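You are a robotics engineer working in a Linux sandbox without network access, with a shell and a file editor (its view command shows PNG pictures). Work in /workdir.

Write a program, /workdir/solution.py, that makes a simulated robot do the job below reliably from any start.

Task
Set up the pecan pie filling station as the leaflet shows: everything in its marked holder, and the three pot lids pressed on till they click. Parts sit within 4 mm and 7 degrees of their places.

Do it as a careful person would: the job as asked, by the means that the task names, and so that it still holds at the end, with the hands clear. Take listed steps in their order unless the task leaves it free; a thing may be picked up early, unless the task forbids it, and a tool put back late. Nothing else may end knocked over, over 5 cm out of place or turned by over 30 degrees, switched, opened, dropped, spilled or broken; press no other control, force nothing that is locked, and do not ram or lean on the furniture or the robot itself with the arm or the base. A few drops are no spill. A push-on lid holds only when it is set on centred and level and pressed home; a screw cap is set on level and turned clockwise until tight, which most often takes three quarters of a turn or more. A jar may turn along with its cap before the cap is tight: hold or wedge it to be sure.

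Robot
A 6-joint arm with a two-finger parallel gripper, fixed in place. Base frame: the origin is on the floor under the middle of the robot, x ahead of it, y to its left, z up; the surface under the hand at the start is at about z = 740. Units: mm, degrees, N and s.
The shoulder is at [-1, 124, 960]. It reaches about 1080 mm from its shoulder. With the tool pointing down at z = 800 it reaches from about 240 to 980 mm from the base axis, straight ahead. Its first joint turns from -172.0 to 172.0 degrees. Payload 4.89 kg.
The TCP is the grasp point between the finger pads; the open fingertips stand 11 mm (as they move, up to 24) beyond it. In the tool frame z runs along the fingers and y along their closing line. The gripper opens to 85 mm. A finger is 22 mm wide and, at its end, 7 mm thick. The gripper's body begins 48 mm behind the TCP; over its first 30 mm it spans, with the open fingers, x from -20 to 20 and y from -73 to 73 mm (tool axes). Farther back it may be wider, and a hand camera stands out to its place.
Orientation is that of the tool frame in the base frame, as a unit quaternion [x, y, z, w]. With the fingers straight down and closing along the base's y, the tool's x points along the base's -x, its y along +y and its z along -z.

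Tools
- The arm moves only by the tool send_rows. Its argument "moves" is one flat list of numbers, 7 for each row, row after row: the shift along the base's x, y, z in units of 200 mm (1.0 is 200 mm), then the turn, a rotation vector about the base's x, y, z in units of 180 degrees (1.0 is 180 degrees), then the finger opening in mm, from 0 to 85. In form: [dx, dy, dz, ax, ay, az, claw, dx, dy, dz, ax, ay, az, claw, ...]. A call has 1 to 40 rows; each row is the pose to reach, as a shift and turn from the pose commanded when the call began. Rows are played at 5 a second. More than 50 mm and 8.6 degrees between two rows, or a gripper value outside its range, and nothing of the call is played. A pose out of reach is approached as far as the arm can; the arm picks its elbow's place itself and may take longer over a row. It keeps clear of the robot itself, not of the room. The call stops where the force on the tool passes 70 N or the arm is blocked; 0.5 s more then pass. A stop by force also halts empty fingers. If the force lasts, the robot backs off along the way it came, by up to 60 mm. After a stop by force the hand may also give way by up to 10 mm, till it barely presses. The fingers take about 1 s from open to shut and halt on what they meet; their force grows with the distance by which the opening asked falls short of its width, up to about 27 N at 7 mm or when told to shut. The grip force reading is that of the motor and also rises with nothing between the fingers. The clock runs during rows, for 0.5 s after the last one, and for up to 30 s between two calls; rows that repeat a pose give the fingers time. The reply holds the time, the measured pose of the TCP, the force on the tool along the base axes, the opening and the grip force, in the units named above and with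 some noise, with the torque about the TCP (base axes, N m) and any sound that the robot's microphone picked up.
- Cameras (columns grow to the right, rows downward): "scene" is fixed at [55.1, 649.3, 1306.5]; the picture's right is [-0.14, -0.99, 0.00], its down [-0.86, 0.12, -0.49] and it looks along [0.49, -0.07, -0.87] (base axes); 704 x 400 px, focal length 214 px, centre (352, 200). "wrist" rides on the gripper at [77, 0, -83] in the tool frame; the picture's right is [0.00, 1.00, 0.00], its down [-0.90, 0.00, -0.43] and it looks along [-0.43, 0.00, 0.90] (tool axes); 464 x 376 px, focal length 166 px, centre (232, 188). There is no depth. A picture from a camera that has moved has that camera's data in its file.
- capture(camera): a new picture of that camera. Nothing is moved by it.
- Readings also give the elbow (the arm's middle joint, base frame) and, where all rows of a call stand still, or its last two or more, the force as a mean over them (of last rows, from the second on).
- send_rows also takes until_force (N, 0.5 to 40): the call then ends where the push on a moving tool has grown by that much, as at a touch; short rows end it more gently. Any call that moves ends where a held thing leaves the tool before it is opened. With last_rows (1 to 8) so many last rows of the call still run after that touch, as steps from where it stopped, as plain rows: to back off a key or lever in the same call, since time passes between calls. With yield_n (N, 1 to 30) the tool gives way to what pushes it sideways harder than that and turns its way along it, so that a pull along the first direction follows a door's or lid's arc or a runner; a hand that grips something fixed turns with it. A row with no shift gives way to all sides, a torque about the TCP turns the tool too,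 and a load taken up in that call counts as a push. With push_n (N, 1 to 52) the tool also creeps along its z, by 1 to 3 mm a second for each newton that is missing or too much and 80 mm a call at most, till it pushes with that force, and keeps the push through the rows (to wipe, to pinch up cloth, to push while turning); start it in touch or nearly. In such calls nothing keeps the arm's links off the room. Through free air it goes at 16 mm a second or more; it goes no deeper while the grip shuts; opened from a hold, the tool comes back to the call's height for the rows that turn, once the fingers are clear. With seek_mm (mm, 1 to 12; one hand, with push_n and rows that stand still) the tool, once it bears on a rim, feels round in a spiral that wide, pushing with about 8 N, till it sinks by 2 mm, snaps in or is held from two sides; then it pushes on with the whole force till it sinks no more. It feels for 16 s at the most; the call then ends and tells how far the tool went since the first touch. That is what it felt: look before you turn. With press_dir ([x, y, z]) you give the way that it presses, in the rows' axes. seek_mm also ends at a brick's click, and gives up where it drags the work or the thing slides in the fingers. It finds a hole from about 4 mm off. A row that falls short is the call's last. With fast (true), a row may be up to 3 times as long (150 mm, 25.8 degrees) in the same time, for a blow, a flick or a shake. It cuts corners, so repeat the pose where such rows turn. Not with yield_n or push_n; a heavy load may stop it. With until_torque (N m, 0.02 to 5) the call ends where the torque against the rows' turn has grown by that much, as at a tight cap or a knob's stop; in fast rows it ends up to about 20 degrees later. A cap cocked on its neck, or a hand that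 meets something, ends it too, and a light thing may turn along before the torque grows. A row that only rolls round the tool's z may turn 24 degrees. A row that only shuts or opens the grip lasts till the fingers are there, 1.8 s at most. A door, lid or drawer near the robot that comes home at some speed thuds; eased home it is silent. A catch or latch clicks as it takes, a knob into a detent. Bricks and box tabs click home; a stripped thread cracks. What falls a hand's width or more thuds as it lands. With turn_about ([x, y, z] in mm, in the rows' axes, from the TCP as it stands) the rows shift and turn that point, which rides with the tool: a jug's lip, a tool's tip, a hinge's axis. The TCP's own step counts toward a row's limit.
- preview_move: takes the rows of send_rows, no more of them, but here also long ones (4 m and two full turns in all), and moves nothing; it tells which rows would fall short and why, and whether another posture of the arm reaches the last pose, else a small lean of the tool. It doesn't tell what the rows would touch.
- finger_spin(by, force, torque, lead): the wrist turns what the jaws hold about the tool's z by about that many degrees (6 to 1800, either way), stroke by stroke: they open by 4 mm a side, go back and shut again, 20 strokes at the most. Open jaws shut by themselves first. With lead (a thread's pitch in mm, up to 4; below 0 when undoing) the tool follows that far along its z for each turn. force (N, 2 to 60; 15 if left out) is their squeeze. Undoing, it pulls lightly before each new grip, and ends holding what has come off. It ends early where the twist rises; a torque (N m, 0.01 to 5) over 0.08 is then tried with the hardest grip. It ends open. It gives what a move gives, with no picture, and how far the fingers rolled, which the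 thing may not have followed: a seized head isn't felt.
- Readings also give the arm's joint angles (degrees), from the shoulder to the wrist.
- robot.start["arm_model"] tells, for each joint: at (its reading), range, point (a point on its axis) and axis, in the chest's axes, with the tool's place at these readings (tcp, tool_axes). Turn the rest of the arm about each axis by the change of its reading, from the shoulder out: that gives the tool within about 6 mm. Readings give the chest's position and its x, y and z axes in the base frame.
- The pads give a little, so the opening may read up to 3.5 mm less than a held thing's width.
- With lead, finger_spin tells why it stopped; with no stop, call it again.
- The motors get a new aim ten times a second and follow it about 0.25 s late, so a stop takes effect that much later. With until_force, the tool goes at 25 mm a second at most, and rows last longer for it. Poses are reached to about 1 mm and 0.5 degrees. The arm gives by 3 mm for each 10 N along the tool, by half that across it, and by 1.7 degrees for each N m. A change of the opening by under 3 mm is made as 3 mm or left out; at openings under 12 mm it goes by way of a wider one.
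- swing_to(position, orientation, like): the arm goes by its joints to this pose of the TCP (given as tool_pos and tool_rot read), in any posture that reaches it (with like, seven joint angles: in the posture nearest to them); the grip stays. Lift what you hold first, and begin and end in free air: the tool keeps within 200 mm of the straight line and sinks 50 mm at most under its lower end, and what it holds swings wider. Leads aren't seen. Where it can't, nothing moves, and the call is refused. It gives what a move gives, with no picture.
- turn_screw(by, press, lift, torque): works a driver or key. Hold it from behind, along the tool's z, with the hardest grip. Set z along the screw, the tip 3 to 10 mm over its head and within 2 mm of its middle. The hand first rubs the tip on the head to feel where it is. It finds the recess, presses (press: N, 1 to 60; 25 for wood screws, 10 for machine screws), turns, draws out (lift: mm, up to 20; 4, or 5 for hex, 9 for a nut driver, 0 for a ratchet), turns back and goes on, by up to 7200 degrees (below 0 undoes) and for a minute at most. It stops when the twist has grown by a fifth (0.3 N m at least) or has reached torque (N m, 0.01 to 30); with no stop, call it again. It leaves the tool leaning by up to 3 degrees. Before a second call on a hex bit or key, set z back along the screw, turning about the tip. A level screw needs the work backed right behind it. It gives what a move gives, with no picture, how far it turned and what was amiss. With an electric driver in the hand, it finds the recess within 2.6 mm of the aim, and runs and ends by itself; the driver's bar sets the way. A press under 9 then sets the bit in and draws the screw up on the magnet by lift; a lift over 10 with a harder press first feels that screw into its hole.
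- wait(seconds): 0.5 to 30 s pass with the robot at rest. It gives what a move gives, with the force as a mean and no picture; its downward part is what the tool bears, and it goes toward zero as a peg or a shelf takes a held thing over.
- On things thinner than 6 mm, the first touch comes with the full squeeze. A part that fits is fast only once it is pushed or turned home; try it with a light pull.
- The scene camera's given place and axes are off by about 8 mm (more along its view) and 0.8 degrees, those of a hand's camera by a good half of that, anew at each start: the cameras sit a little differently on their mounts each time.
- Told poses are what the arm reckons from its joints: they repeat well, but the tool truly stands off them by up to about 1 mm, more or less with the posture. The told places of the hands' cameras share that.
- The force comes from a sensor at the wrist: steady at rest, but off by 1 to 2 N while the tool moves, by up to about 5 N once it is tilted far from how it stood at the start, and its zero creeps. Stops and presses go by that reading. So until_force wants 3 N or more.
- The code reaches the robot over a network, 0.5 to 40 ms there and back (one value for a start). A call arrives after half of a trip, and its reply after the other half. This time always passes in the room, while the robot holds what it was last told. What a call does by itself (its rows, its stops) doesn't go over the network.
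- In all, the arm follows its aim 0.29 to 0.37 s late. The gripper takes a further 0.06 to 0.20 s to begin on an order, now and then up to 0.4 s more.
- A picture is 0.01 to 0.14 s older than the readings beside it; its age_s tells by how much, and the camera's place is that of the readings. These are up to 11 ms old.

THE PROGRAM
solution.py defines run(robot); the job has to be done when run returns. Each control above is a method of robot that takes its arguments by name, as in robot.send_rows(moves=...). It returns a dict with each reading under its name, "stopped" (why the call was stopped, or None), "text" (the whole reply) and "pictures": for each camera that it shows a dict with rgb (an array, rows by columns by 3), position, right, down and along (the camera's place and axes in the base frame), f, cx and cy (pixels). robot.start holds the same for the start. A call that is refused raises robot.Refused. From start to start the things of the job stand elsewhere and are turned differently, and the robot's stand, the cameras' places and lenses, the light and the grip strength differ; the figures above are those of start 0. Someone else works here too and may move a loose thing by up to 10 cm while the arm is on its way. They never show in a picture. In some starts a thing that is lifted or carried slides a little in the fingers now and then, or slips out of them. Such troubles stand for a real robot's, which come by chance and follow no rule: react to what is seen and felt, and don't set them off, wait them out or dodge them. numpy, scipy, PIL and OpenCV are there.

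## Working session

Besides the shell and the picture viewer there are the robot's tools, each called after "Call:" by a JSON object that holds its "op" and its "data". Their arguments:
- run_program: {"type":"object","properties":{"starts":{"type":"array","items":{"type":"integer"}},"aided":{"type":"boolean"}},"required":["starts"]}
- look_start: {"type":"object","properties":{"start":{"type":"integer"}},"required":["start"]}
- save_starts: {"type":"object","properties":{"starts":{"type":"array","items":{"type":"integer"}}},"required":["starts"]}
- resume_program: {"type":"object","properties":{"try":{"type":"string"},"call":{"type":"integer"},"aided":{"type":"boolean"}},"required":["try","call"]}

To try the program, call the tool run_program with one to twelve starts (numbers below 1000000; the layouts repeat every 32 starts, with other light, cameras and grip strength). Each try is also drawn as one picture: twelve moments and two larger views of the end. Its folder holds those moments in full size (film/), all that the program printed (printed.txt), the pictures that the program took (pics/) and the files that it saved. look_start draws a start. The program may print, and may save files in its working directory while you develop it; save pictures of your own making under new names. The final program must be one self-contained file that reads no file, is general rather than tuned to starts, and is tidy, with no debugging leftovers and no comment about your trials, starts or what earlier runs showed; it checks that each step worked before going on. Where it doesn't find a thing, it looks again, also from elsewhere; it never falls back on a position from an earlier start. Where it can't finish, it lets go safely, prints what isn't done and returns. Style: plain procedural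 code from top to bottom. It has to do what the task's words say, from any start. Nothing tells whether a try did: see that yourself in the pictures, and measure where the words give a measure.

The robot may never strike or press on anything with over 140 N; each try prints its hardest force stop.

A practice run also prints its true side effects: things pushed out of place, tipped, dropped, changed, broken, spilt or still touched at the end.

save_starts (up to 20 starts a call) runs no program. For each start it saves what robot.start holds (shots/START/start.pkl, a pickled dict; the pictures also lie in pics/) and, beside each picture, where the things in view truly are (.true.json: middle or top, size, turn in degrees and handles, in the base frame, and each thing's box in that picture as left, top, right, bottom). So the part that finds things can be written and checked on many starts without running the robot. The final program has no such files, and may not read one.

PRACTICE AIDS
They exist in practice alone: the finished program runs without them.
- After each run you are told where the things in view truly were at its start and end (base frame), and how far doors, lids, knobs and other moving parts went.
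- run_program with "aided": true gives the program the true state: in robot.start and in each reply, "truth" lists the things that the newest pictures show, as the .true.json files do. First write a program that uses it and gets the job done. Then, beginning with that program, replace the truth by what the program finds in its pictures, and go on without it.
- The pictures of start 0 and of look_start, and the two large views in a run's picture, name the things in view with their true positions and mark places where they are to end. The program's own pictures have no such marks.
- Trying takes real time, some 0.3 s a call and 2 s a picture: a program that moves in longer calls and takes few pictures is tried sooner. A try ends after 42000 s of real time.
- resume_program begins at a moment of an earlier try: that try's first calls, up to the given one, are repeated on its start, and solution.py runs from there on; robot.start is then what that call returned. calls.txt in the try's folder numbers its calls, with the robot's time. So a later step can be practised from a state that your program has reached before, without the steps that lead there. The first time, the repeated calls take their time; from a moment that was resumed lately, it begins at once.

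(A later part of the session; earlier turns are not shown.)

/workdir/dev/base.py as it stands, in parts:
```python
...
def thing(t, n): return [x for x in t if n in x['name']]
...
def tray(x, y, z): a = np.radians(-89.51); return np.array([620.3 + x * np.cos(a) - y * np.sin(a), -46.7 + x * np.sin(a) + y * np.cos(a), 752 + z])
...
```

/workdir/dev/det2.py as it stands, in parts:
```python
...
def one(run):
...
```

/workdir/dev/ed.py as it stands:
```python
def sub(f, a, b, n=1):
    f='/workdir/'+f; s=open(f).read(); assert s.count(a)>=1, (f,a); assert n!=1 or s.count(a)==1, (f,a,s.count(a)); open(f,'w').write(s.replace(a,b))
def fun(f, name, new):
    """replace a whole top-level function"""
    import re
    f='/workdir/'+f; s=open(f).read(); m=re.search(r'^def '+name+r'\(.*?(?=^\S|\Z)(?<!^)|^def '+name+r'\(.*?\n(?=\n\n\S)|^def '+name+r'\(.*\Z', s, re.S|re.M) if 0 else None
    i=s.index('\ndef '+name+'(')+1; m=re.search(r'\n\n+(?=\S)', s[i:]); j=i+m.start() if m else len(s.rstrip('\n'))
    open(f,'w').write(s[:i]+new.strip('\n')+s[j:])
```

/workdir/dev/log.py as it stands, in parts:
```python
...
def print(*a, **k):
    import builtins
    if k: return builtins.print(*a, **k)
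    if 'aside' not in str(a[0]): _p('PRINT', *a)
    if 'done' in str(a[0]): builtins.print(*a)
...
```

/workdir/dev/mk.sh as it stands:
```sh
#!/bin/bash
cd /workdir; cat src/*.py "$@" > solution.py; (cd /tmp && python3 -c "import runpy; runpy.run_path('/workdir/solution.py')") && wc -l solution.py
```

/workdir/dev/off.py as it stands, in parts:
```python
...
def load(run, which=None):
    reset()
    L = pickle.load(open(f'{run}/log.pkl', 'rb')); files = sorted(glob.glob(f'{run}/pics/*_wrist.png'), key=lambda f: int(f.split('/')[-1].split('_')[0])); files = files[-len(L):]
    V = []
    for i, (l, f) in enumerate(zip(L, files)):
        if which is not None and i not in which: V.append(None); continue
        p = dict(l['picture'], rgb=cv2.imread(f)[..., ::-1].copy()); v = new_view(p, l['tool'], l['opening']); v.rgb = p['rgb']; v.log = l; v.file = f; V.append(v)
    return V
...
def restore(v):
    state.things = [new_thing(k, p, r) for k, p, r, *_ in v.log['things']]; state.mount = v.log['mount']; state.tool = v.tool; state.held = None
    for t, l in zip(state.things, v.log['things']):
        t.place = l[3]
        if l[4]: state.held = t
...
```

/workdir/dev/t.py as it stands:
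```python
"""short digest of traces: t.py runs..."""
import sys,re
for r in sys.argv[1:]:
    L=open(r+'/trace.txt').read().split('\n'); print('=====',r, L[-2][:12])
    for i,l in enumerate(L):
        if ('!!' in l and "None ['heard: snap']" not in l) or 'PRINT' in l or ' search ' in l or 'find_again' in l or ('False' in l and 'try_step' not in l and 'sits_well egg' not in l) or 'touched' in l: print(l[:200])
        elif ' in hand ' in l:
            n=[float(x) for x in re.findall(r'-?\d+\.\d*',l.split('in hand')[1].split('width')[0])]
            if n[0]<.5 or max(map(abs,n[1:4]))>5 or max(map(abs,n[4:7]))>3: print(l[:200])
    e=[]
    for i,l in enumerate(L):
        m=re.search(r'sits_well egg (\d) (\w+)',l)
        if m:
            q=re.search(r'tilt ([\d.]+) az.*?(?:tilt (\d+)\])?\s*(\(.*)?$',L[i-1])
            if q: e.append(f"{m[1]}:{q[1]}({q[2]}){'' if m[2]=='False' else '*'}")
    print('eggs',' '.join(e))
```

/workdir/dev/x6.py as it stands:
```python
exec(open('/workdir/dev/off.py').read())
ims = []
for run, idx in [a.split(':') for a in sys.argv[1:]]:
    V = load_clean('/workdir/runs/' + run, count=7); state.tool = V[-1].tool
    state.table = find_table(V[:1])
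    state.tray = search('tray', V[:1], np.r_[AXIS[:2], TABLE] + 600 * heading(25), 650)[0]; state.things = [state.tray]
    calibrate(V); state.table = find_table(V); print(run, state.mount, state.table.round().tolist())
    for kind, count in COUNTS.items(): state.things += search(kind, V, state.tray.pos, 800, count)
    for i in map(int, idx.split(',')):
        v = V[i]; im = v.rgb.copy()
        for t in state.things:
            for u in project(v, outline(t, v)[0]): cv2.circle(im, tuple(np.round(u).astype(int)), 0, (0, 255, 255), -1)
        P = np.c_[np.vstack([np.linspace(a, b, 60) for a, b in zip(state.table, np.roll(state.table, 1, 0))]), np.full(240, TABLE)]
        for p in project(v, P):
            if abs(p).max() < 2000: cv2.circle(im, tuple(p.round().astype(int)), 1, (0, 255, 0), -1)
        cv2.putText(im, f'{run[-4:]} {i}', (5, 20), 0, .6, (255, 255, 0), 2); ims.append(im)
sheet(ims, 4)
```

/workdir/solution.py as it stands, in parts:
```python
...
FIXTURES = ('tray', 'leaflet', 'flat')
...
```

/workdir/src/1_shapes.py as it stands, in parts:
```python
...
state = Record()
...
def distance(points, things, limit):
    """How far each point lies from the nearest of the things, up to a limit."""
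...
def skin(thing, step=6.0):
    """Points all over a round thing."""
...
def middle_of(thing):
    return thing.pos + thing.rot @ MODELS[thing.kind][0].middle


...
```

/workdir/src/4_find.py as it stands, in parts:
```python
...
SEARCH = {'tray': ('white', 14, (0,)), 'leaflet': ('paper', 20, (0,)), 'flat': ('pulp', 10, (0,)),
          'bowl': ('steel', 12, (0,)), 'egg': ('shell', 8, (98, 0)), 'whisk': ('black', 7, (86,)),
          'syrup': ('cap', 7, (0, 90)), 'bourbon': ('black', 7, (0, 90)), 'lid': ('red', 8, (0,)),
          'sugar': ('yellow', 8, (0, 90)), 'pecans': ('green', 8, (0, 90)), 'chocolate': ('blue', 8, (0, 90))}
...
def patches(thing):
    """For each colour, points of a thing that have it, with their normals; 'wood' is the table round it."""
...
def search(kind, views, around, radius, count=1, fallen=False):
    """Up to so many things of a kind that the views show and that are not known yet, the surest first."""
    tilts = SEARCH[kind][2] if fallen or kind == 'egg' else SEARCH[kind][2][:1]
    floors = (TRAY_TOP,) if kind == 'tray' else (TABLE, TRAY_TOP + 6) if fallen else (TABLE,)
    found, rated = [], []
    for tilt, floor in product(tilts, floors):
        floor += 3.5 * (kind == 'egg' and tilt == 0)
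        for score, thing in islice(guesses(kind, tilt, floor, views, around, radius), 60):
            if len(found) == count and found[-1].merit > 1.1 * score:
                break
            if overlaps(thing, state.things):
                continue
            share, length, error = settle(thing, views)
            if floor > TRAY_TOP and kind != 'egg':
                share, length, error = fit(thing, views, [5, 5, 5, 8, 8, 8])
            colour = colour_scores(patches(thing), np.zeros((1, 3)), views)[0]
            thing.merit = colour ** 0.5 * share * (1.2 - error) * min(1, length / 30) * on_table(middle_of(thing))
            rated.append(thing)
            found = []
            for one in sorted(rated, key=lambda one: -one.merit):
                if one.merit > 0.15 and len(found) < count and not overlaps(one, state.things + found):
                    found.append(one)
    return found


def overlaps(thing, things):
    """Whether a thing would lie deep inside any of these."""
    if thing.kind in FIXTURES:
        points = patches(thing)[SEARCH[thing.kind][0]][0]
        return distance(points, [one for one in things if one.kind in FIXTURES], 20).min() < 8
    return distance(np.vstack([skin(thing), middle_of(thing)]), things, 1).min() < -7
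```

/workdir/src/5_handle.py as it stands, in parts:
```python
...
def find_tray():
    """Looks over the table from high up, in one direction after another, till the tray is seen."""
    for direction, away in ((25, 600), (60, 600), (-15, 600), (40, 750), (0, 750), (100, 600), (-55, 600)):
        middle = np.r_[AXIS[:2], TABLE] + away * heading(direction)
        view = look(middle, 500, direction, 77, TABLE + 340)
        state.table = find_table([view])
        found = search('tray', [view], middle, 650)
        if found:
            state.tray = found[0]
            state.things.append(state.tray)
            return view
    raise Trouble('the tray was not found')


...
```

```bash
cd /workdir; python dev/t.py runs/038_*; for r in runs/038_*; do echo $r; grep -h "look_closely egg" $r/trace.txt | grep -v "tilt [0-9]\.\|tilt 1[0-9]\." | cut -c1-170; done
```

```text
===== runs/038_start1045 1159.2 c599 
  29.1 c15 v6 search flat [(0.21, [496.0, 399.0, 742.0], 0)] (4s)
  29.1 c15 v6 search egg [(0.84, [682.0, 328.0, 758.0], 113), (0.54, [558.0, 576.0, 759.0], 97), (0.17, [416.0, 440.0, 759.0], 111)] (59s)
1159.2 c599 PRINT done
eggs 3:8.2(9) 3:5.3(6) 3:4.1(5) 3:4.1(5)* 2:6.8(7) 2:4.3(4) 2:4.4(4) 2:3.4(4)* 1:9.1(8) 1:3.6(3) 1:4.5(4) 1:8.0(8) 1:8.2(8) 1:4.8(4) 1:3.5(3)* 3:4.8(5)* 2:3.7(4)* 1:3.5(3)* 3:5.1(5)* 2:5.1(4)* 1:3.4(3)*
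===== runs/038_start2006  928.8 c485 
  87.0 c32 v12 in hand 0.64 foot [ 2.8 -5.8 -0.9] turn [2.8 1.4 0. ] width 4.6 tilt 3.2 [true-me [ 0.   3.8 -2.6] tilt 4]
 782.0 c402 v102 in hand 1.02 foot [ 0.   0.5 -6.3] turn [-0.2 -0.   0. ] width 57.8 tilt 0.2 [true-me [0.7 0.6 0.6] tilt 0]
 802.8 c415 !! stopped in row 3: the held thing left the tool; the commanded pose is now the measured one [] [532.5 366.6 867.6] [-0.2, 0.2, 0.0] 23.9
 928.8 c485 PRINT done
eggs 3:4.8(5) 3:3.7(4) 3:4.1(4) 3:4.1(4)* 2:7.6(8) 2:2.1(2)* 1:6.8(6) 1:3.8(3) 1:4.2(4) 1:4.2(4)* 3:4.0(4)* 2:2.1(2)* 1:4.1(4)* 3:3.4(4)* 2:4.0(3)* 1:4.5(4)*
===== runs/038_start2021 1069.6 c577 
  77.0 c26 v11 still_there bowl False [0.1, 310.91, 0.52] [true-me [-48.5 -46.    0.2] tilt 0] 
  77.0 c26 v11 grasp bowl False score 54 beta 13 tilt 13 open 36 width 36.8 grip 0.1 
  89.4 c34 v14 search bowl [(0.39, [246.0, 768.0, 778.0], 0)] 
  89.4 c34 v14 find_again bowl 
1069.6 c577 PRINT done
eggs 3:6.2(6) 3:3.7(3) 3:7.7(8) 3:5.2(5) 3:3.7(4)* 2:7.1(7) 2:4.0(4)* 1:7.2(7) 1:3.4(3) 1:3.8(4)* 3:5.2(5) 2:5.2(4)* 1:3.9(4)* 3:4.6(4) 3:3.5(4)* 3:3.5(4)* 2:5.3(4)* 1:3.9(4)* 3:3.8(4)* 2:4.5(4)* 1:4.3(4)*
===== runs/038_start2032 1125.6 c623 
 962.7 c530 !! stopped in row 2: the held thing left the tool; the commanded pose is now the measured one [] [371.2 465.7 867.1] [1.0, 0.3, 1.3] 24.4
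1034.6 c575 !! stopped in row 3: the held thing left the tool; the commanded pose is now the measured one [] [460.8 341.1 868. ] [1.6, 0.5, 0.8] 22.3
1125.6 c623 PRINT done
eggs 3:6.4(6) 3:4.2(5) 3:3.5(5)* 2:7.3(7) 2:8.2(8) 2:4.9(5) 2:6.6(7) 2:3.8(4)* 1:10.6(11) 1:10.4(11) 1:8.8(8) 1:4.7(4) 1:5.1(5) 1:8.8(9) 1:8.5(9) 1:4.8(5) 1:3.7(4)* 3:5.0(6)* 2:4.9(5)* 1:3.9(4)* 3:5.9(6)* 2:5.2(5)* 1:4.0(4)*
===== runs/038_start2061 1134.0 c595 
   3.0 c3 v0 search tray [(0.24, [528.0, 468.0, 746.0], 0)] (5s)
1134.0 c595 PRINT done
eggs 3:6.6(6) 3:8.1(8) 3:8.5(9) 3:4.3(5) 3:3.9(4) 3:8.6(9) 3:8.6(9) 3:6.6(7) 3:5.3(6) 3:4.1(4)* 2:6.1(6) 2:3.9(4)* 1:5.7(6) 1:4.0(4) 1:3.8(4)* 3:4.2(5)* 2:4.9(5)* 1:3.8(4)* 3:4.6(5)* 2:4.7(5)* 1:4.2(4)*
===== runs/038_start2067 1518.9 c776 
1518.9 c776 PRINT done
eggs 3:7.5(7) 3:4.6(4) 3:5.3(5) 3:3.7(3)* 2:9.6(9) 2:6.0(5) 2:6.8(7) 2:5.0(5) 2:3.0(4)* 1:10.3(11) 1:15.2(15) 1:8.9(8) 1:11.1(11) 1:12.3(12) 1:13.4(14) 1:8.7(9) 1:11.4(11) 1:3.9(4)* 3:5.9(5) 2:3.5(4)* 1:3.7(4)* 3:3.7(3) 3:9.3(10) 3:4.5(5) 3:3.5(4)* 3:3.5(4)* 2:3.8(4)* 1:4.1(4)* 3:3.9(4)* 2:3.8(4)* 1:4.7(4)*
===== runs/038_start2077 1235.2 c670 
1020.4 c545 v132 still_there lid False [0.0, 106.83, 0.0] [true-me [ 67.5 -73.7   0. ] tilt 0] 
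1020.4 c545 v132 grasp lid False score 56 beta 0 tilt 0 open 73 width 73.2 grip 0.1 
1035.7 c553 v135 search lid [(0.76, [497.0, 101.0, 748.0], 7)] 
1035.7 c553 v135 find_again lid 
1235.2 c670 PRINT done
eggs 3:11.1(11) 3:4.3(4) 3:5.9(6) 3:4.0(4) 3:4.9(5) 3:4.1(4) 3:3.7(3)* 2:6.8(7) 2:4.4(5) 2:6.8(7) 2:3.5(4)* 1:9.8(9) 1:21.0(22) 1:18.6(19) 1:12.8(13) 1:4.8(5) 1:8.2(9) 1:2.4(3)* 3:4.6(4)* 2:4.3(5)* 1:2.3(3)* 3:4.6(4)* 2:5.6(5)* 1:2.7(3)*
===== runs/038_start2090  902.5 c466 
  88.4 c32 v12 in hand 0.69 foot [-0.1  5.9  1.1] turn [-3.6  0.1 -0.1] width 4.4 tilt 3.8 [true-me [ 0.7 -1.4 -1.1] tilt 4]
 762.7 c390 v95 still_there lid False [0.0, 106.92, 0.0] [true-me [-24.8 -89.2   0. ] tilt 0] 
 762.7 c390 v95 grasp lid False score 57 beta 0 tilt 0 open 73 width 74.1 grip 0.1 
 775.8 c398 v98 search lid [(0.95, [633.0, 125.0, 747.0], 0)] 
 775.8 c398 v98 find_again lid 
 902.5 c466 PRINT done
eggs 3:8.4(8) 3:3.6(4) 3:5.4(5) 3:3.3(3)* 2:6.2(6) 2:3.2(3)* 1:7.9(8) 1:3.9(4)* 3:3.7(4)* 2:4.2(4)* 1:3.9(4)* 3:4.1(4)* 2:4.0(4)* 1:4.2(5)*
runs/038_start1045
 118.9 c45 v16 look_closely egg [0.96, 189.33, 0.22] [681.2 329.1 758.7] tilt 108.1 az -8 [true-me [-0.2 -1.1  0.3] tilt 105] 
 151.8 c63 v20 look_closely egg [0.95, 214.1, 0.2] [556.7 577.2 758.8] tilt 96.4 az 6 [true-me [-0.7 -0.2  0.2] tilt 98] 
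 182.4 c81 v24 look_closely egg [0.9, 215.66, 0.32] [653.7 356.4 760.2] tilt 107.0 az -154 [true-me [ 0.3 -0.4 -1.2] tilt 105] 
 348.7 c165 v43 look_closely egg [0.98, 219.82, 0.22] [617.6 575.3 758.9] tilt 98.1 az -138 [true-me [-0.6 -0.3  0.1] tilt 98] 
 509.3 c245 v62 look_closely egg [0.9, 203.05, 0.3] [421.4 436.4 759.9] tilt 99.9 az -80 [true-me [-0.4 -0.4 -0.9] tilt 98] 
runs/038_start2006
 108.5 c45 v16 look_closely egg [0.94, 242.76, 0.29] [168.1 723.3 759.6] tilt 99.0 az 119 [true-me [-0.1  0.7 -0.6] tilt 98] 
 255.6 c121 v35 look_closely egg [0.98, 242.39, 0.23] [ 44.6 525.  759.9] tilt 99.0 az -99 [true-me [-0.6  1.  -0.9] tilt 98] 
 340.6 c164 v46 look_closely egg [0.87, 232.24, 0.33] [291.8 422.6 760. ] tilt 108.6 az -0 [true-me [ 0.2  1.4 -1. ] tilt 105] 
 372.3 c182 v50 look_closely egg [0.99, 251.85, 0.19] [230.9 660.2 759.9] tilt 106.2 az -107 [true-me [-0.9  0.8 -0.9] tilt 105] 
runs/038_start2021
 126.5 c56 v20 look_closely egg [0.95, 230.82, 0.21] [276.8 634.4 760.2] tilt 89.6 az 107 [true-me [-0.8  0.6 -0.2] tilt 89] 
 325.7 c161 v43 look_closely egg [0.83, 222.36, 0.24] [ 61.7 711.8 759.3] tilt 103.8 az 170 [true-me [-0.7  0.2  0.7] tilt 104] 
 412.3 c207 v54 look_closely egg [0.98, 225.0, 0.2] [108.3 612.  759.9] tilt 94.6 az 48 [true-me [-0.3 -0.   0.1] tilt 95] 
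 443.1 c225 v58 look_closely egg [1.0, 234.02, 0.17] [179.2 771.2 759.7] tilt 97.3 az -101 [true-me [-0.2 -0.2 -0.7] tilt 98] 
runs/038_start2032
 110.9 c45 v16 look_closely egg [0.85, 250.93, 0.19] [-126.   727.8  760. ] tilt 91.1 az -164 [true-me [-0.  -0.8 -0. ] tilt 89] 
 224.2 c106 v31 look_closely egg [0.88, 250.92, 0.26] [120.7 453.1 759.5] tilt 98.8 az -15 [true-me [ 0.3 -0.1 -0.5] tilt 98] 
 405.9 c212 v54 look_closely egg [0.95, 253.86, 0.22] [-58.7 636.8 760.8] tilt 86.9 az 16 [true-me [-0.3 -0.8  0.2] tilt 88] 
runs/038_start2061
 114.9 c45 v16 look_closely egg [0.9, 249.1, 0.25] [ 42.  612.1 760.4] tilt 91.9 az 111 [true-me [ 0.   0.9 -0.4] tilt 89] 
 480.0 c242 v59 look_closely egg [0.94, 243.85, 0.3] [290.7 511.5 759.1] tilt 102.8 az 94 [true-me [0.3 0.5 0.9] tilt 104] 
 513.2 c260 v63 look_closely egg [0.95, 247.24, 0.22] [293.6 693.8 759.9] tilt 95.6 az -108 [true-me [0.4 0.2 0.1] tilt 95] 
 599.8 c306 v74 look_closely egg [0.82, 250.36, 0.3] [122.5 701.7 758.7] tilt 98.8 az -48 [true-me [0.5 0.3 0.3] tilt 98] 
runs/038_start2067
 111.6 c45 v16 look_closely egg [0.92, 226.13, 0.28] [ 92.7 546.4 759.8] tilt 99.8 az 127 [true-me [-0.7 -1.4 -0.8] tilt 98] 
 269.0 c129 v35 look_closely egg [0.88, 230.99, 0.27] [232.6 466.  759.3] tilt 98.6 az -5 [true-me [-0.6 -1.  -0.3] tilt 98] 
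 300.2 c147 v39 look_closely egg [0.99, 237.71, 0.17] [264.  708.4 759.8] tilt 97.8 az -107 [true-me [-0.  -1.4 -0.8] tilt 98] 
 488.4 c248 v62 look_closely egg [0.96, 235.19, 0.23] [ 95.4 729.7 760. ] tilt 98.1 az 60 [true-me [-0.4 -0.7  0. ] tilt 98] 
 522.7 c266 v66 look_closely egg [0.93, 250.18, 0.22] [113.5 820.8 760.2] tilt 101.1 az -157 [true-me [-0.5 -0.8 -0.2] tilt 98] 
runs/038_start2077
 105.5 c45 v16 look_closely egg [0.93, 225.85, 0.21] [-38.2 803.5 759.5] tilt 98.6 az 31 [true-me [ 1.2 -0.5 -0.5] tilt 98] 
 135.6 c63 v20 look_closely egg [0.9, 238.74, 0.27] [ 44.6 472.4 759.8] tilt 98.0 az -148 [true-me [ 0.4 -0.4 -0.8] tilt 98] 
 402.6 c211 v51 look_closely egg [0.98, 240.19, 0.2] [ -1.5 818.2 759.8] tilt 98.7 az -90 [true-me [ 1.5 -0.2 -0.8] tilt 98] 
 558.1 c291 v70 look_closely egg [0.9, 236.27, 0.23] [-94.1 616.4 760.2] tilt 91.1 az -79 [true-me [ 1.1 -0.4 -0.2] tilt 89] 
 631.9 c332 v79 look_closely egg [0.98, 448.19, 0.16] [297.  412.4 778. ] tilt 21.0 az -102 [true-me [ 1.  -0.4  0. ] tilt 22] 
runs/038_start2090
 110.0 c45 v16 look_closely egg [0.9, 233.28, 0.28] [164.5 633.6 759.3] tilt 97.9 az -39 [true-me [-0.5 -0.6 -0.3] tilt 98] 
 257.7 c125 v35 look_closely egg [0.95, 236.42, 0.19] [-22.  752.2 759.9] tilt 97.9 az -169 [true-me [-1.  -0.2 -0.9] tilt 98] 
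 348.7 c170 v46 look_closely egg [0.98, 230.62, 0.19] [219.4 427.5 760.4] tilt 90.1 az 5 [true-me [-0.4 -0.5 -0.4] tilt 89] 
 382.5 c188 v50 look_closely egg [1.0, 227.08, 0.16] [221.3 607.4 760.6] tilt 90.4 az -107 [true-me [-0.3 -1.4 -0.6] tilt 89] 
```

View /workdir/runs/038_start2067/film.png

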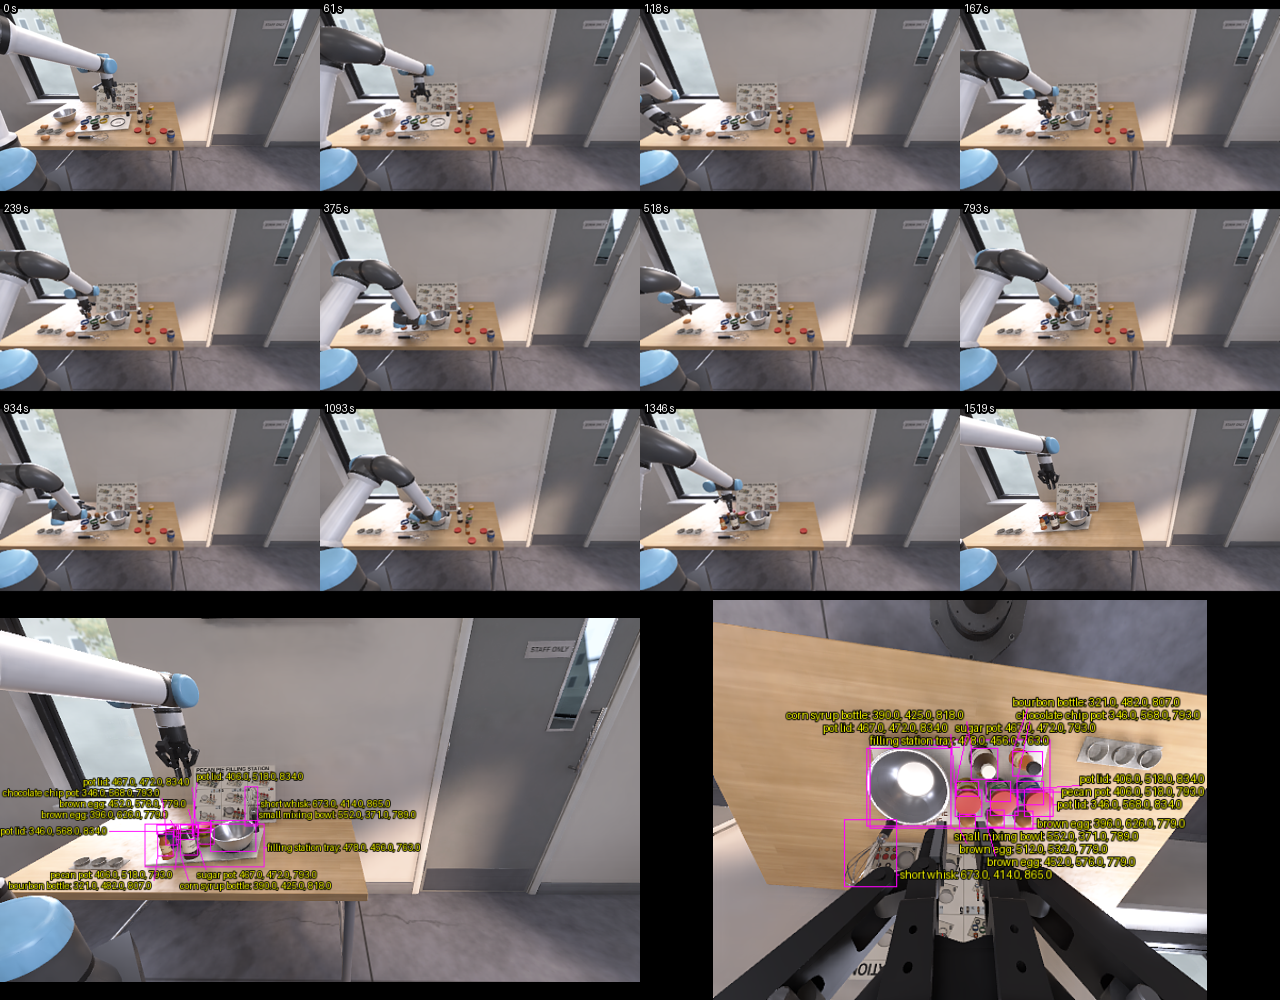

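```bash
cd /workdir; ls runs/*/trace.txt | wc -l; grep -H "slipped" runs/*/trace.txt runs/032*/printed.txt | cut -c1-110; echo; grep -H "not done" runs/0[23]*/printed.txt | cut -c1-140
```

```text
71
runs/024_start67/trace.txt: 813.1 c425 PRINT pecans: it slipped out of the fingers
runs/027_start18/trace.txt: 579.8 c284 PRINT syrup: it slipped out of the fingers
runs/032_start1042/printed.txt:sugar: it slipped out of the fingers
runs/032_start1042/printed.txt:sugar lid: it slipped out of the fingers

runs/020_start32/printed.txt:not done: egg 3, egg 2, egg 1, syrup, bourbon, sugar, pecans, chocolate, sugar lid, pecans lid, chocolate lid, 
runs/020_start47/printed.txt:not done: egg 1
runs/020_start51/printed.txt:not done: egg 1
runs/024_start66/printed.txt:not done: egg 3, egg 2, egg 1, whisk
runs/024_start67/printed.txt:not done: pecans, pecans lid
```

```bash
cd /workdir; cat > dev/hide.py <<'EOF'
_search2 = search
def search(kind, *a, **k):
    r = _search2(kind, *a, **k)
    if kind == 'lid':
        if not hasattr(state, 'hidden') and r: state.hidden = max(r, key=lambda t: np.linalg.norm(t.pos - state.tray.pos)).pos
        r = [t for t in r if np.linalg.norm(t.pos - state.hidden) > 40]
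    return r
PATIENCE = 5000
EOF
dev/mk.sh dev/log.py dev/hide.py
```

```text
1570 solution.py
```

Call:
{"op": "run_program", "data": {"starts": [2004], "aided": true}}

```text
start 2004: the program ran to its end; ended at 1457 s after 1087 calls; force stops 0; side effects: none; picture: runs/039_start2004/film.png
truly, at the start (base frame, mm): filling station tray middle [620.0, -48.0, 763.0], turned -90.0 degrees; small mixing bowl middle [684.0, 395.0, 778.0], turned -161.0 degrees; brown egg middle [353.0, 391.0, 759.0], turned -171.0 degrees; brown egg middle [409.0, 532.0, 759.0], turned 169.0 degrees; brown egg middle [565.0, 185.0, 760.0], turned -52.0 degrees; sugar pot middle [399.0, -469.0, 782.0], turned 139.0 degrees; pecan pot middle [589.0, -330.0, 782.0], turned 21.0 degrees; chocolate chip pot middle [689.0, -334.0, 782.0], turned 2.0 degrees; corn syrup bottle middle [670.0, -500.0, 807.0], turned -41.0 degrees; bourbon bottle middle [497.0, -490.0, 796.0], turned 14.0 degrees; short whisk middle [405.0, -23.0, 759.0], turned -94.0 degrees; pot lid middle [425.0, -205.0, 747.0], turned -69.0 degrees; pot lid middle [473.0, -589.0, 747.0], turned 164.0 degrees; pot lid middle [429.0, -380.0, 747.0], turned -174.0 degrees; leaflet middle [883.0, -145.0, 873.0], turned -84.0 degrees
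truly, at the end (base frame, mm): filling station tray middle [620.0, -48.0, 763.0], turned -90.0 degrees; small mixing bowl middle [643.0, 64.0, 789.0], turned -162.0 degrees; brown egg middle [542.0, -141.0, 779.0], turned 109.0 degrees; brown egg middle [544.0, -218.0, 779.0], turned 164.0 degrees; brown egg middle [543.0, -68.0, 779.0], turned 120.0 degrees; sugar pot middle [616.0, -67.0, 793.0], turned 35.0 degrees; pecan pot middle [616.0, -142.0, 793.0], turned 37.0 degrees; chocolate chip pot middle [617.0, -219.0, 793.0], turned 32.0 degrees; corn syrup bottle middle [698.0, -97.0, 818.0], turned -41.0 degrees; bourbon bottle middle [699.0, -187.0, 807.0], turned 18.0 degrees; short whisk middle [530.0, 130.0, 865.0], turned -30.0 degrees; pot lid middle [616.0, -142.0, 834.0], turned -28.0 degrees; pot lid middle [473.0, -589.0, 747.0], turned 164.0 degrees; pot lid middle [616.0, -67.0, 834.0], turned 81.0 degrees
not done: chocolate lid
```

```bash
cd /workdir; python dev/t.py runs/039_* | cut -c1-150 | uniq -c -f2 | head -50
```

```text
      1 ===== runs/039_start2004 1456.6 c795 
      1    3.5 c3 v0 search tray [(0.18, [622.0, -31.0, 746.0], 0)] (5s)
      1   93.6 c39 v18 search lid [(0.68, [424.0, -206.0, 748.0], 4)] 
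      1  608.3 c327 v85 search egg [(0.76, [557.0, 323.0, 759.0], 101)] 
      1  608.3 c327 v85 find_again egg 
      1 1074.2 c597 v146 still_there lid False [0.0, 87.99, 0.0] [true-me [191.6  63.4  87. ] tilt 0] 
      1 1074.2 c597 v146 grasp lid False score 58 beta 0 tilt 0 open 73 width 73.3 grip 0.0 
      1 1090.3 c605 v149 search lid [] 
      1 1114.6 c621 v157 search lid [(0.58, [472.0, -589.0, 747.0], 0)] 
      1 1142.9 c637 v165 search lid [(0.76, [474.0, -590.0, 747.0], 0)] 
      1 1142.9 c637 v165 find_again lid (3s)
      1 1167.7 c653 v173 search lid [(0.74, [473.0, -590.0, 747.0], 0)] 
      1 1206.8 c669 v181 search lid [(0.73, [473.0, -590.0, 747.0], 0)] 
      1 1206.8 c669 PRINT chocolate lid: it was not found
      1 1246.0 c685 v189 search lid [(0.7, [473.0, -590.0, 747.0], 0)] 
      1 1272.4 c701 v197 search lid [(0.74, [473.0, -590.0, 747.0], 0)] 
     22 1272.4 c701 PRINT chocolate lid: it was not found
      1 1456.6 c795 PRINT not done: chocolate lid
      1 eggs 3:4.9(5) 3:8.8(10) 3:5.4(6) 3:5.8(7) 3:8.3(9) 3:6.2(7) 3:4.6(5) 3:3.7(4) 3:4.2(5)* 2:11.1(10) 2:9.1(9) 2:3.9(4)* 1:7.7(7) 1:7.6(8) 1:5.5(7) 1:7.9
```

```bash
cd /workdir; sed -n 1,6p runs/039_start2004/trace.txt | cut -c1-170; grep -n -B12 -A3 "find_again egg" runs/039_start2004/trace.txt | cut -c1-190; cat > dev/x9.py <<'EOF'
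exec(open('/workdir/dev/off.py').read())
L = pickle.load(open('/workdir/runs/039_start2004/log.pkl', 'rb'))
for i in (7, 11, 19, 146): print(i, [p.round().tolist() for k, p, r, pl, h in L[i]['things'] if k == 'lid'])
EOF
python dev/x9.py; python dev/det2.py runs/039_start2004; python dev/x6.py 039_start2004:0,1,2,3
```

```text
   3.5 c3 v0 search tray [(0.18, [622.0, -31.0, 746.0], 0)] (5s)
  29.3 c15 v6 calibrate [-1.1  0.6 -9.3  0.5 -0.6 -0.2] [0.87, 3048.41, 0.3] z 751.6 (4s)
  60.8 c23 v10 calibrate [-0.4 -0.8 -9.4  0.4 -0.6 -0.2] [0.87, 6810.34, 0.28] z 751.4 (8s)
  93.6 c39 v18 search lid [(0.68, [424.0, -206.0, 748.0], 4)] 
 103.4 c42 v19 still_there bowl True [0.32, 299.42, 0.49] [true-me [0.6 0.2 0.2] tilt 0] 
 109.6 c45 v19 grasp bowl True score 54 beta 13 tilt 13 open 36 width 3.5 grip 28.9 
89- 560.7 c297 v76 sits_well egg 2 True off [ 1.   2.6 -0.6] foot 0.90 
90- 560.7 c297 v76 try_step egg 2 True ----------------- 
91- 569.6 c302 v78 look_closely egg [0.96, 221.04, 0.23] [565.  185.5 759.4] tilt 103.9 az -163 [true-me [-0.  -0.5  0.6] tilt 104] 
92- 573.7 c305 v79 still_there egg True [0.93, 92.72, 0.18] [true-me [-0.  -0.5  0.6] tilt 104] 
93- 579.8 c308 v79 grasp egg True score 52 beta 100 tilt 15 open 72 width 56.1 grip 17.7 
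94- 582.7 c311 v80 in hand 1.12 foot [-0.5 -0.5  0.1] turn [-0.1 -0.   0.1] width 56.1 tilt 98.1 [true-me [ 0.9 -0.5  0. ] tilt 98]
95- 582.7 c311 v80 seen_seat [0. 0. 0.] [1.0, 103.42, 0.11] 
96- 585.1 c313 v80 creep True foot z 765.0 xy [616.7 297. ] F [-0.1, 0.5, 0.0] 
97- 588.6 c315 v80 try_step egg 1 False ----------------- 
98- 595.5 c320 v82 look_closely egg [0.13, 214.5, 0.46] [587.7 288.2 761.3] tilt 83.5 az 35 [true-me [-30.7  33.8  -1.3] tilt 104] 
99- 595.5 c320 v82 try_step egg 1 False ----------------- 
100- 608.3 c327 v85 search egg [(0.76, [557.0, 323.0, 759.0], 101)] 
101: 608.3 c327 v85 find_again egg 
102- 613.9 c331 v87 look_closely egg [0.96, 222.11, 0.18] [556.8 322.2 759.7] tilt 104.4 az -127 [true-me [ 0.2 -0.2  0.3] tilt 104] 
103- 620.0 c334 v88 still_there egg True [0.92, 86.8, 0.18] [true-me [ 0.4 -0.2  0.3] tilt 104] 
104- 628.8 c337 v88 grasp egg True score 35 beta 50 tilt 54 open 58 width 41.6 grip 18.6 
7 [[429.0, -380.0, 740.0], [425.0, -205.0, 740.0]]
11 [[428.0, -380.0, 740.0], [424.0, -205.0, 740.0]]
19 [[428.0, -380.0, 740.0], [424.0, -205.0, 740.0], [424.0, -206.0, 741.0]]
146 [[615.0, -66.0, 828.0], [424.0, -205.0, 740.0], [616.0, -142.0, 828.0]]
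039_start2004 [700.0, 1280.0] 
039_start2004 [-1.13  0.64 -9.31  0.51 -0.61 -0.2 ] [[1050.0, -690.0], [1050.0, 590.0], [350.0, 590.0], [350.0, -690.0]]
```

View /workdir/view/a.png

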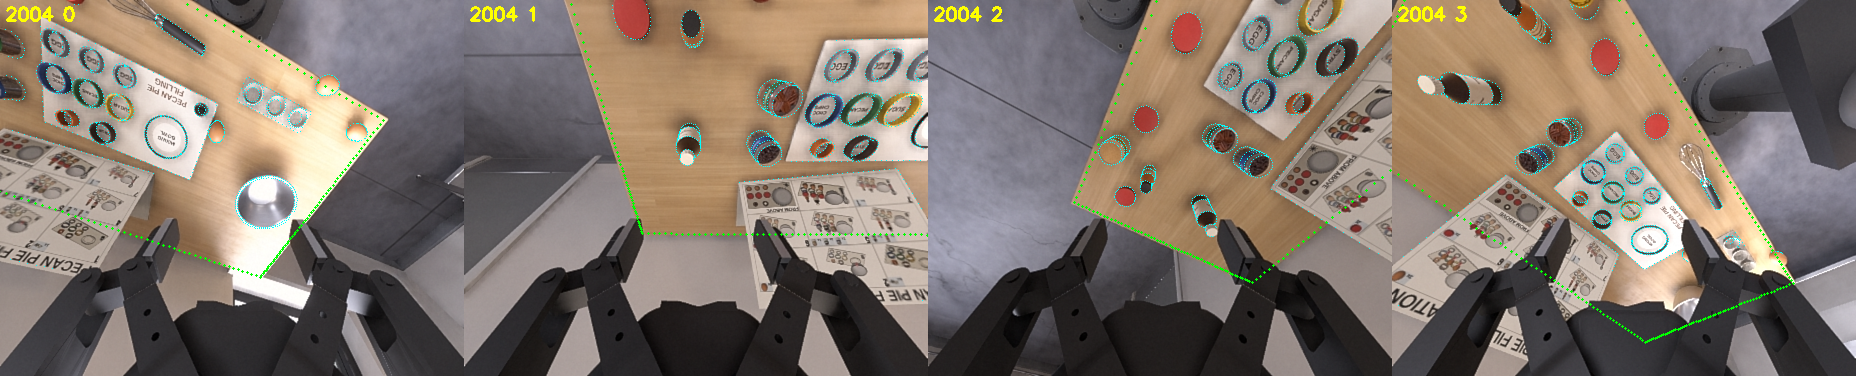

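```bash
cd /workdir; cat > /tmp/e.py <<'EOF'
exec(open('/workdir/dev/ed.py').read())
sub('src/4_find.py', "    return distance(np.vstack([skin(thing), middle_of(thing)]), things, 1).min() < -7\n",
    "    return distance(skin(thing), things, 1).min() < -7 or distance(middle_of(thing)[None], things, 1)[0] < -3\n")
sub('src/5_handle.py', '''    for direction, away in ((25, 600), (60, 600), (-15, 600), (40, 750), (0, 750), (100, 600), (-55, 600)):
''', '''    spots = ((25, 600), (60, 600), (-15, 600), (40, 750), (0, 750), (100, 600), (-55, 600))
    for direction, away in np.roll(spots, -state.attempt, axis=0):
''')
EOF
python /tmp/e.py; awk 'length > 120 {print FILENAME": "FNR}' src/*.py
cat > dev/x10.py <<'EOF'
exec(open('/workdir/dev/off.py').read())
run = '/workdir/runs/039_start2004'
V = load(run, range(11, 19)); V = V[11:19]; restore(V[-1]); state.tray = state.things[0]; state.table = V[-1].log['table']
print([(t.merit, t.pos) for t in search('lid', V, state.tray.pos, 850, 3, True)])
EOF
python dev/x10.py; timeout 500 python dev/det2.py runs/038_* runs/032_start104[258]; python -m pyflakes src/1_shapes.py 2>&1 | head -2; dev/mk.sh; python -m pyflakes solution.py 2>&1 | head; grep -n "#" solution.py | grep -v "# -----"
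```

```text
[(np.float64(0.5310307557126082), array([ 472.44, -589.35,  740.  ])), (np.float64(0.33170352569248723), array([ 425.08, -380.32,  749.51])), (np.float64(0.16555715278615593), array([ 467.67, -579.82,  754.31]))]
038_start1045 [700.0, 1280.0] flat d2 m0.21 tilt 0/0; egg d6 m0.18 tilt 112/98
038_start2006 [700.0, 1280.0] 
038_start2021 [700.0, 1280.0] 
038_start2032 [700.0, 1280.0] egg d4 m0.37 tilt 100/88
038_start2061 [700.0, 1280.0] 
038_start2067 [700.0, 1280.0] 
038_start2077 [700.0, 1280.0] 
038_start2090 [700.0, 1280.0] 
032_start1042 [700.0, 1280.0] 
032_start1045 [700.0, 1280.0] pecans d0 m0.23 tilt 0/0; flat d1 m0.21 tilt 0/0; egg d2 m0.18 tilt 113/98
032_start1048 [700.0, 1280.0] 
python3.13: No module named pyflakes
1506 solution.py
python3.13: No module named pyflakes
18:AXIS = np.array([60.0, 0.0, 960.0])      # where the arm's first two joints cross
19:CAMERA = np.array([77.0, 0.0, -83.0])    # the wrist camera in the tool's axes
331:        # Rows count from the last pose commanded, so the readings keep small errors from adding up.
659:# Log brightness, red against green and blue against green, each relative to the wood; then how far they may stray.
676:# For each kind: its telling colour, the step of the search, and the tilts at which it can rest.
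696:        # An egg's sunny side is as pale as the table in the sun, so glare tells little against it.
1071:# Grips across a lying thing, or even along an egg, good only for taking it out of an awkward spot.
1341:PATIENCE = 5000    # seconds after which the job is given up
```

```bash
cd /workdir; cat > /tmp/e.py <<'EOF'
exec(open('/workdir/dev/ed.py').read())
fun('src/4_find.py', 'overlaps', '''
def overlaps(thing, things):
    """Whether a thing would lie deep inside any of these, or be the double of one."""
    if thing.kind in FIXTURES:
        points = patches(thing)[SEARCH[thing.kind][0]][0]
        return distance(points, [one for one in things if one.kind in FIXTURES], 20).min() < 8
    return (any(one.kind == thing.kind and np.hypot(*(middle_of(one) - middle_of(thing))[:2]) < 30 for one in things)
            or distance(np.vstack([skin(thing), middle_of(thing)]), things, 1).min() < -7)
''')
EOF
python /tmp/e.py; awk 'length > 120 {print FILENAME": "FNR}' src/*.py; python dev/x10.py; timeout 500 python dev/det2.py runs/038_start2021 runs/038_start2077 runs/032_start104[28]; dev/mk.sh; cp solution.py dev/clean2.py; md5sum solution.py
```

```text
[(np.float64(0.5310307557126082), array([ 472.44, -589.35,  740.  ]))]
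038_start2021 [700.0, 1280.0] 
038_start2077 [700.0, 1280.0] 
032_start1042 [700.0, 1280.0] 
032_start1048 [700.0, 1280.0] 
1507 solution.py
b8e29293ea3f9eec22431aee857ce503  solution.py
```

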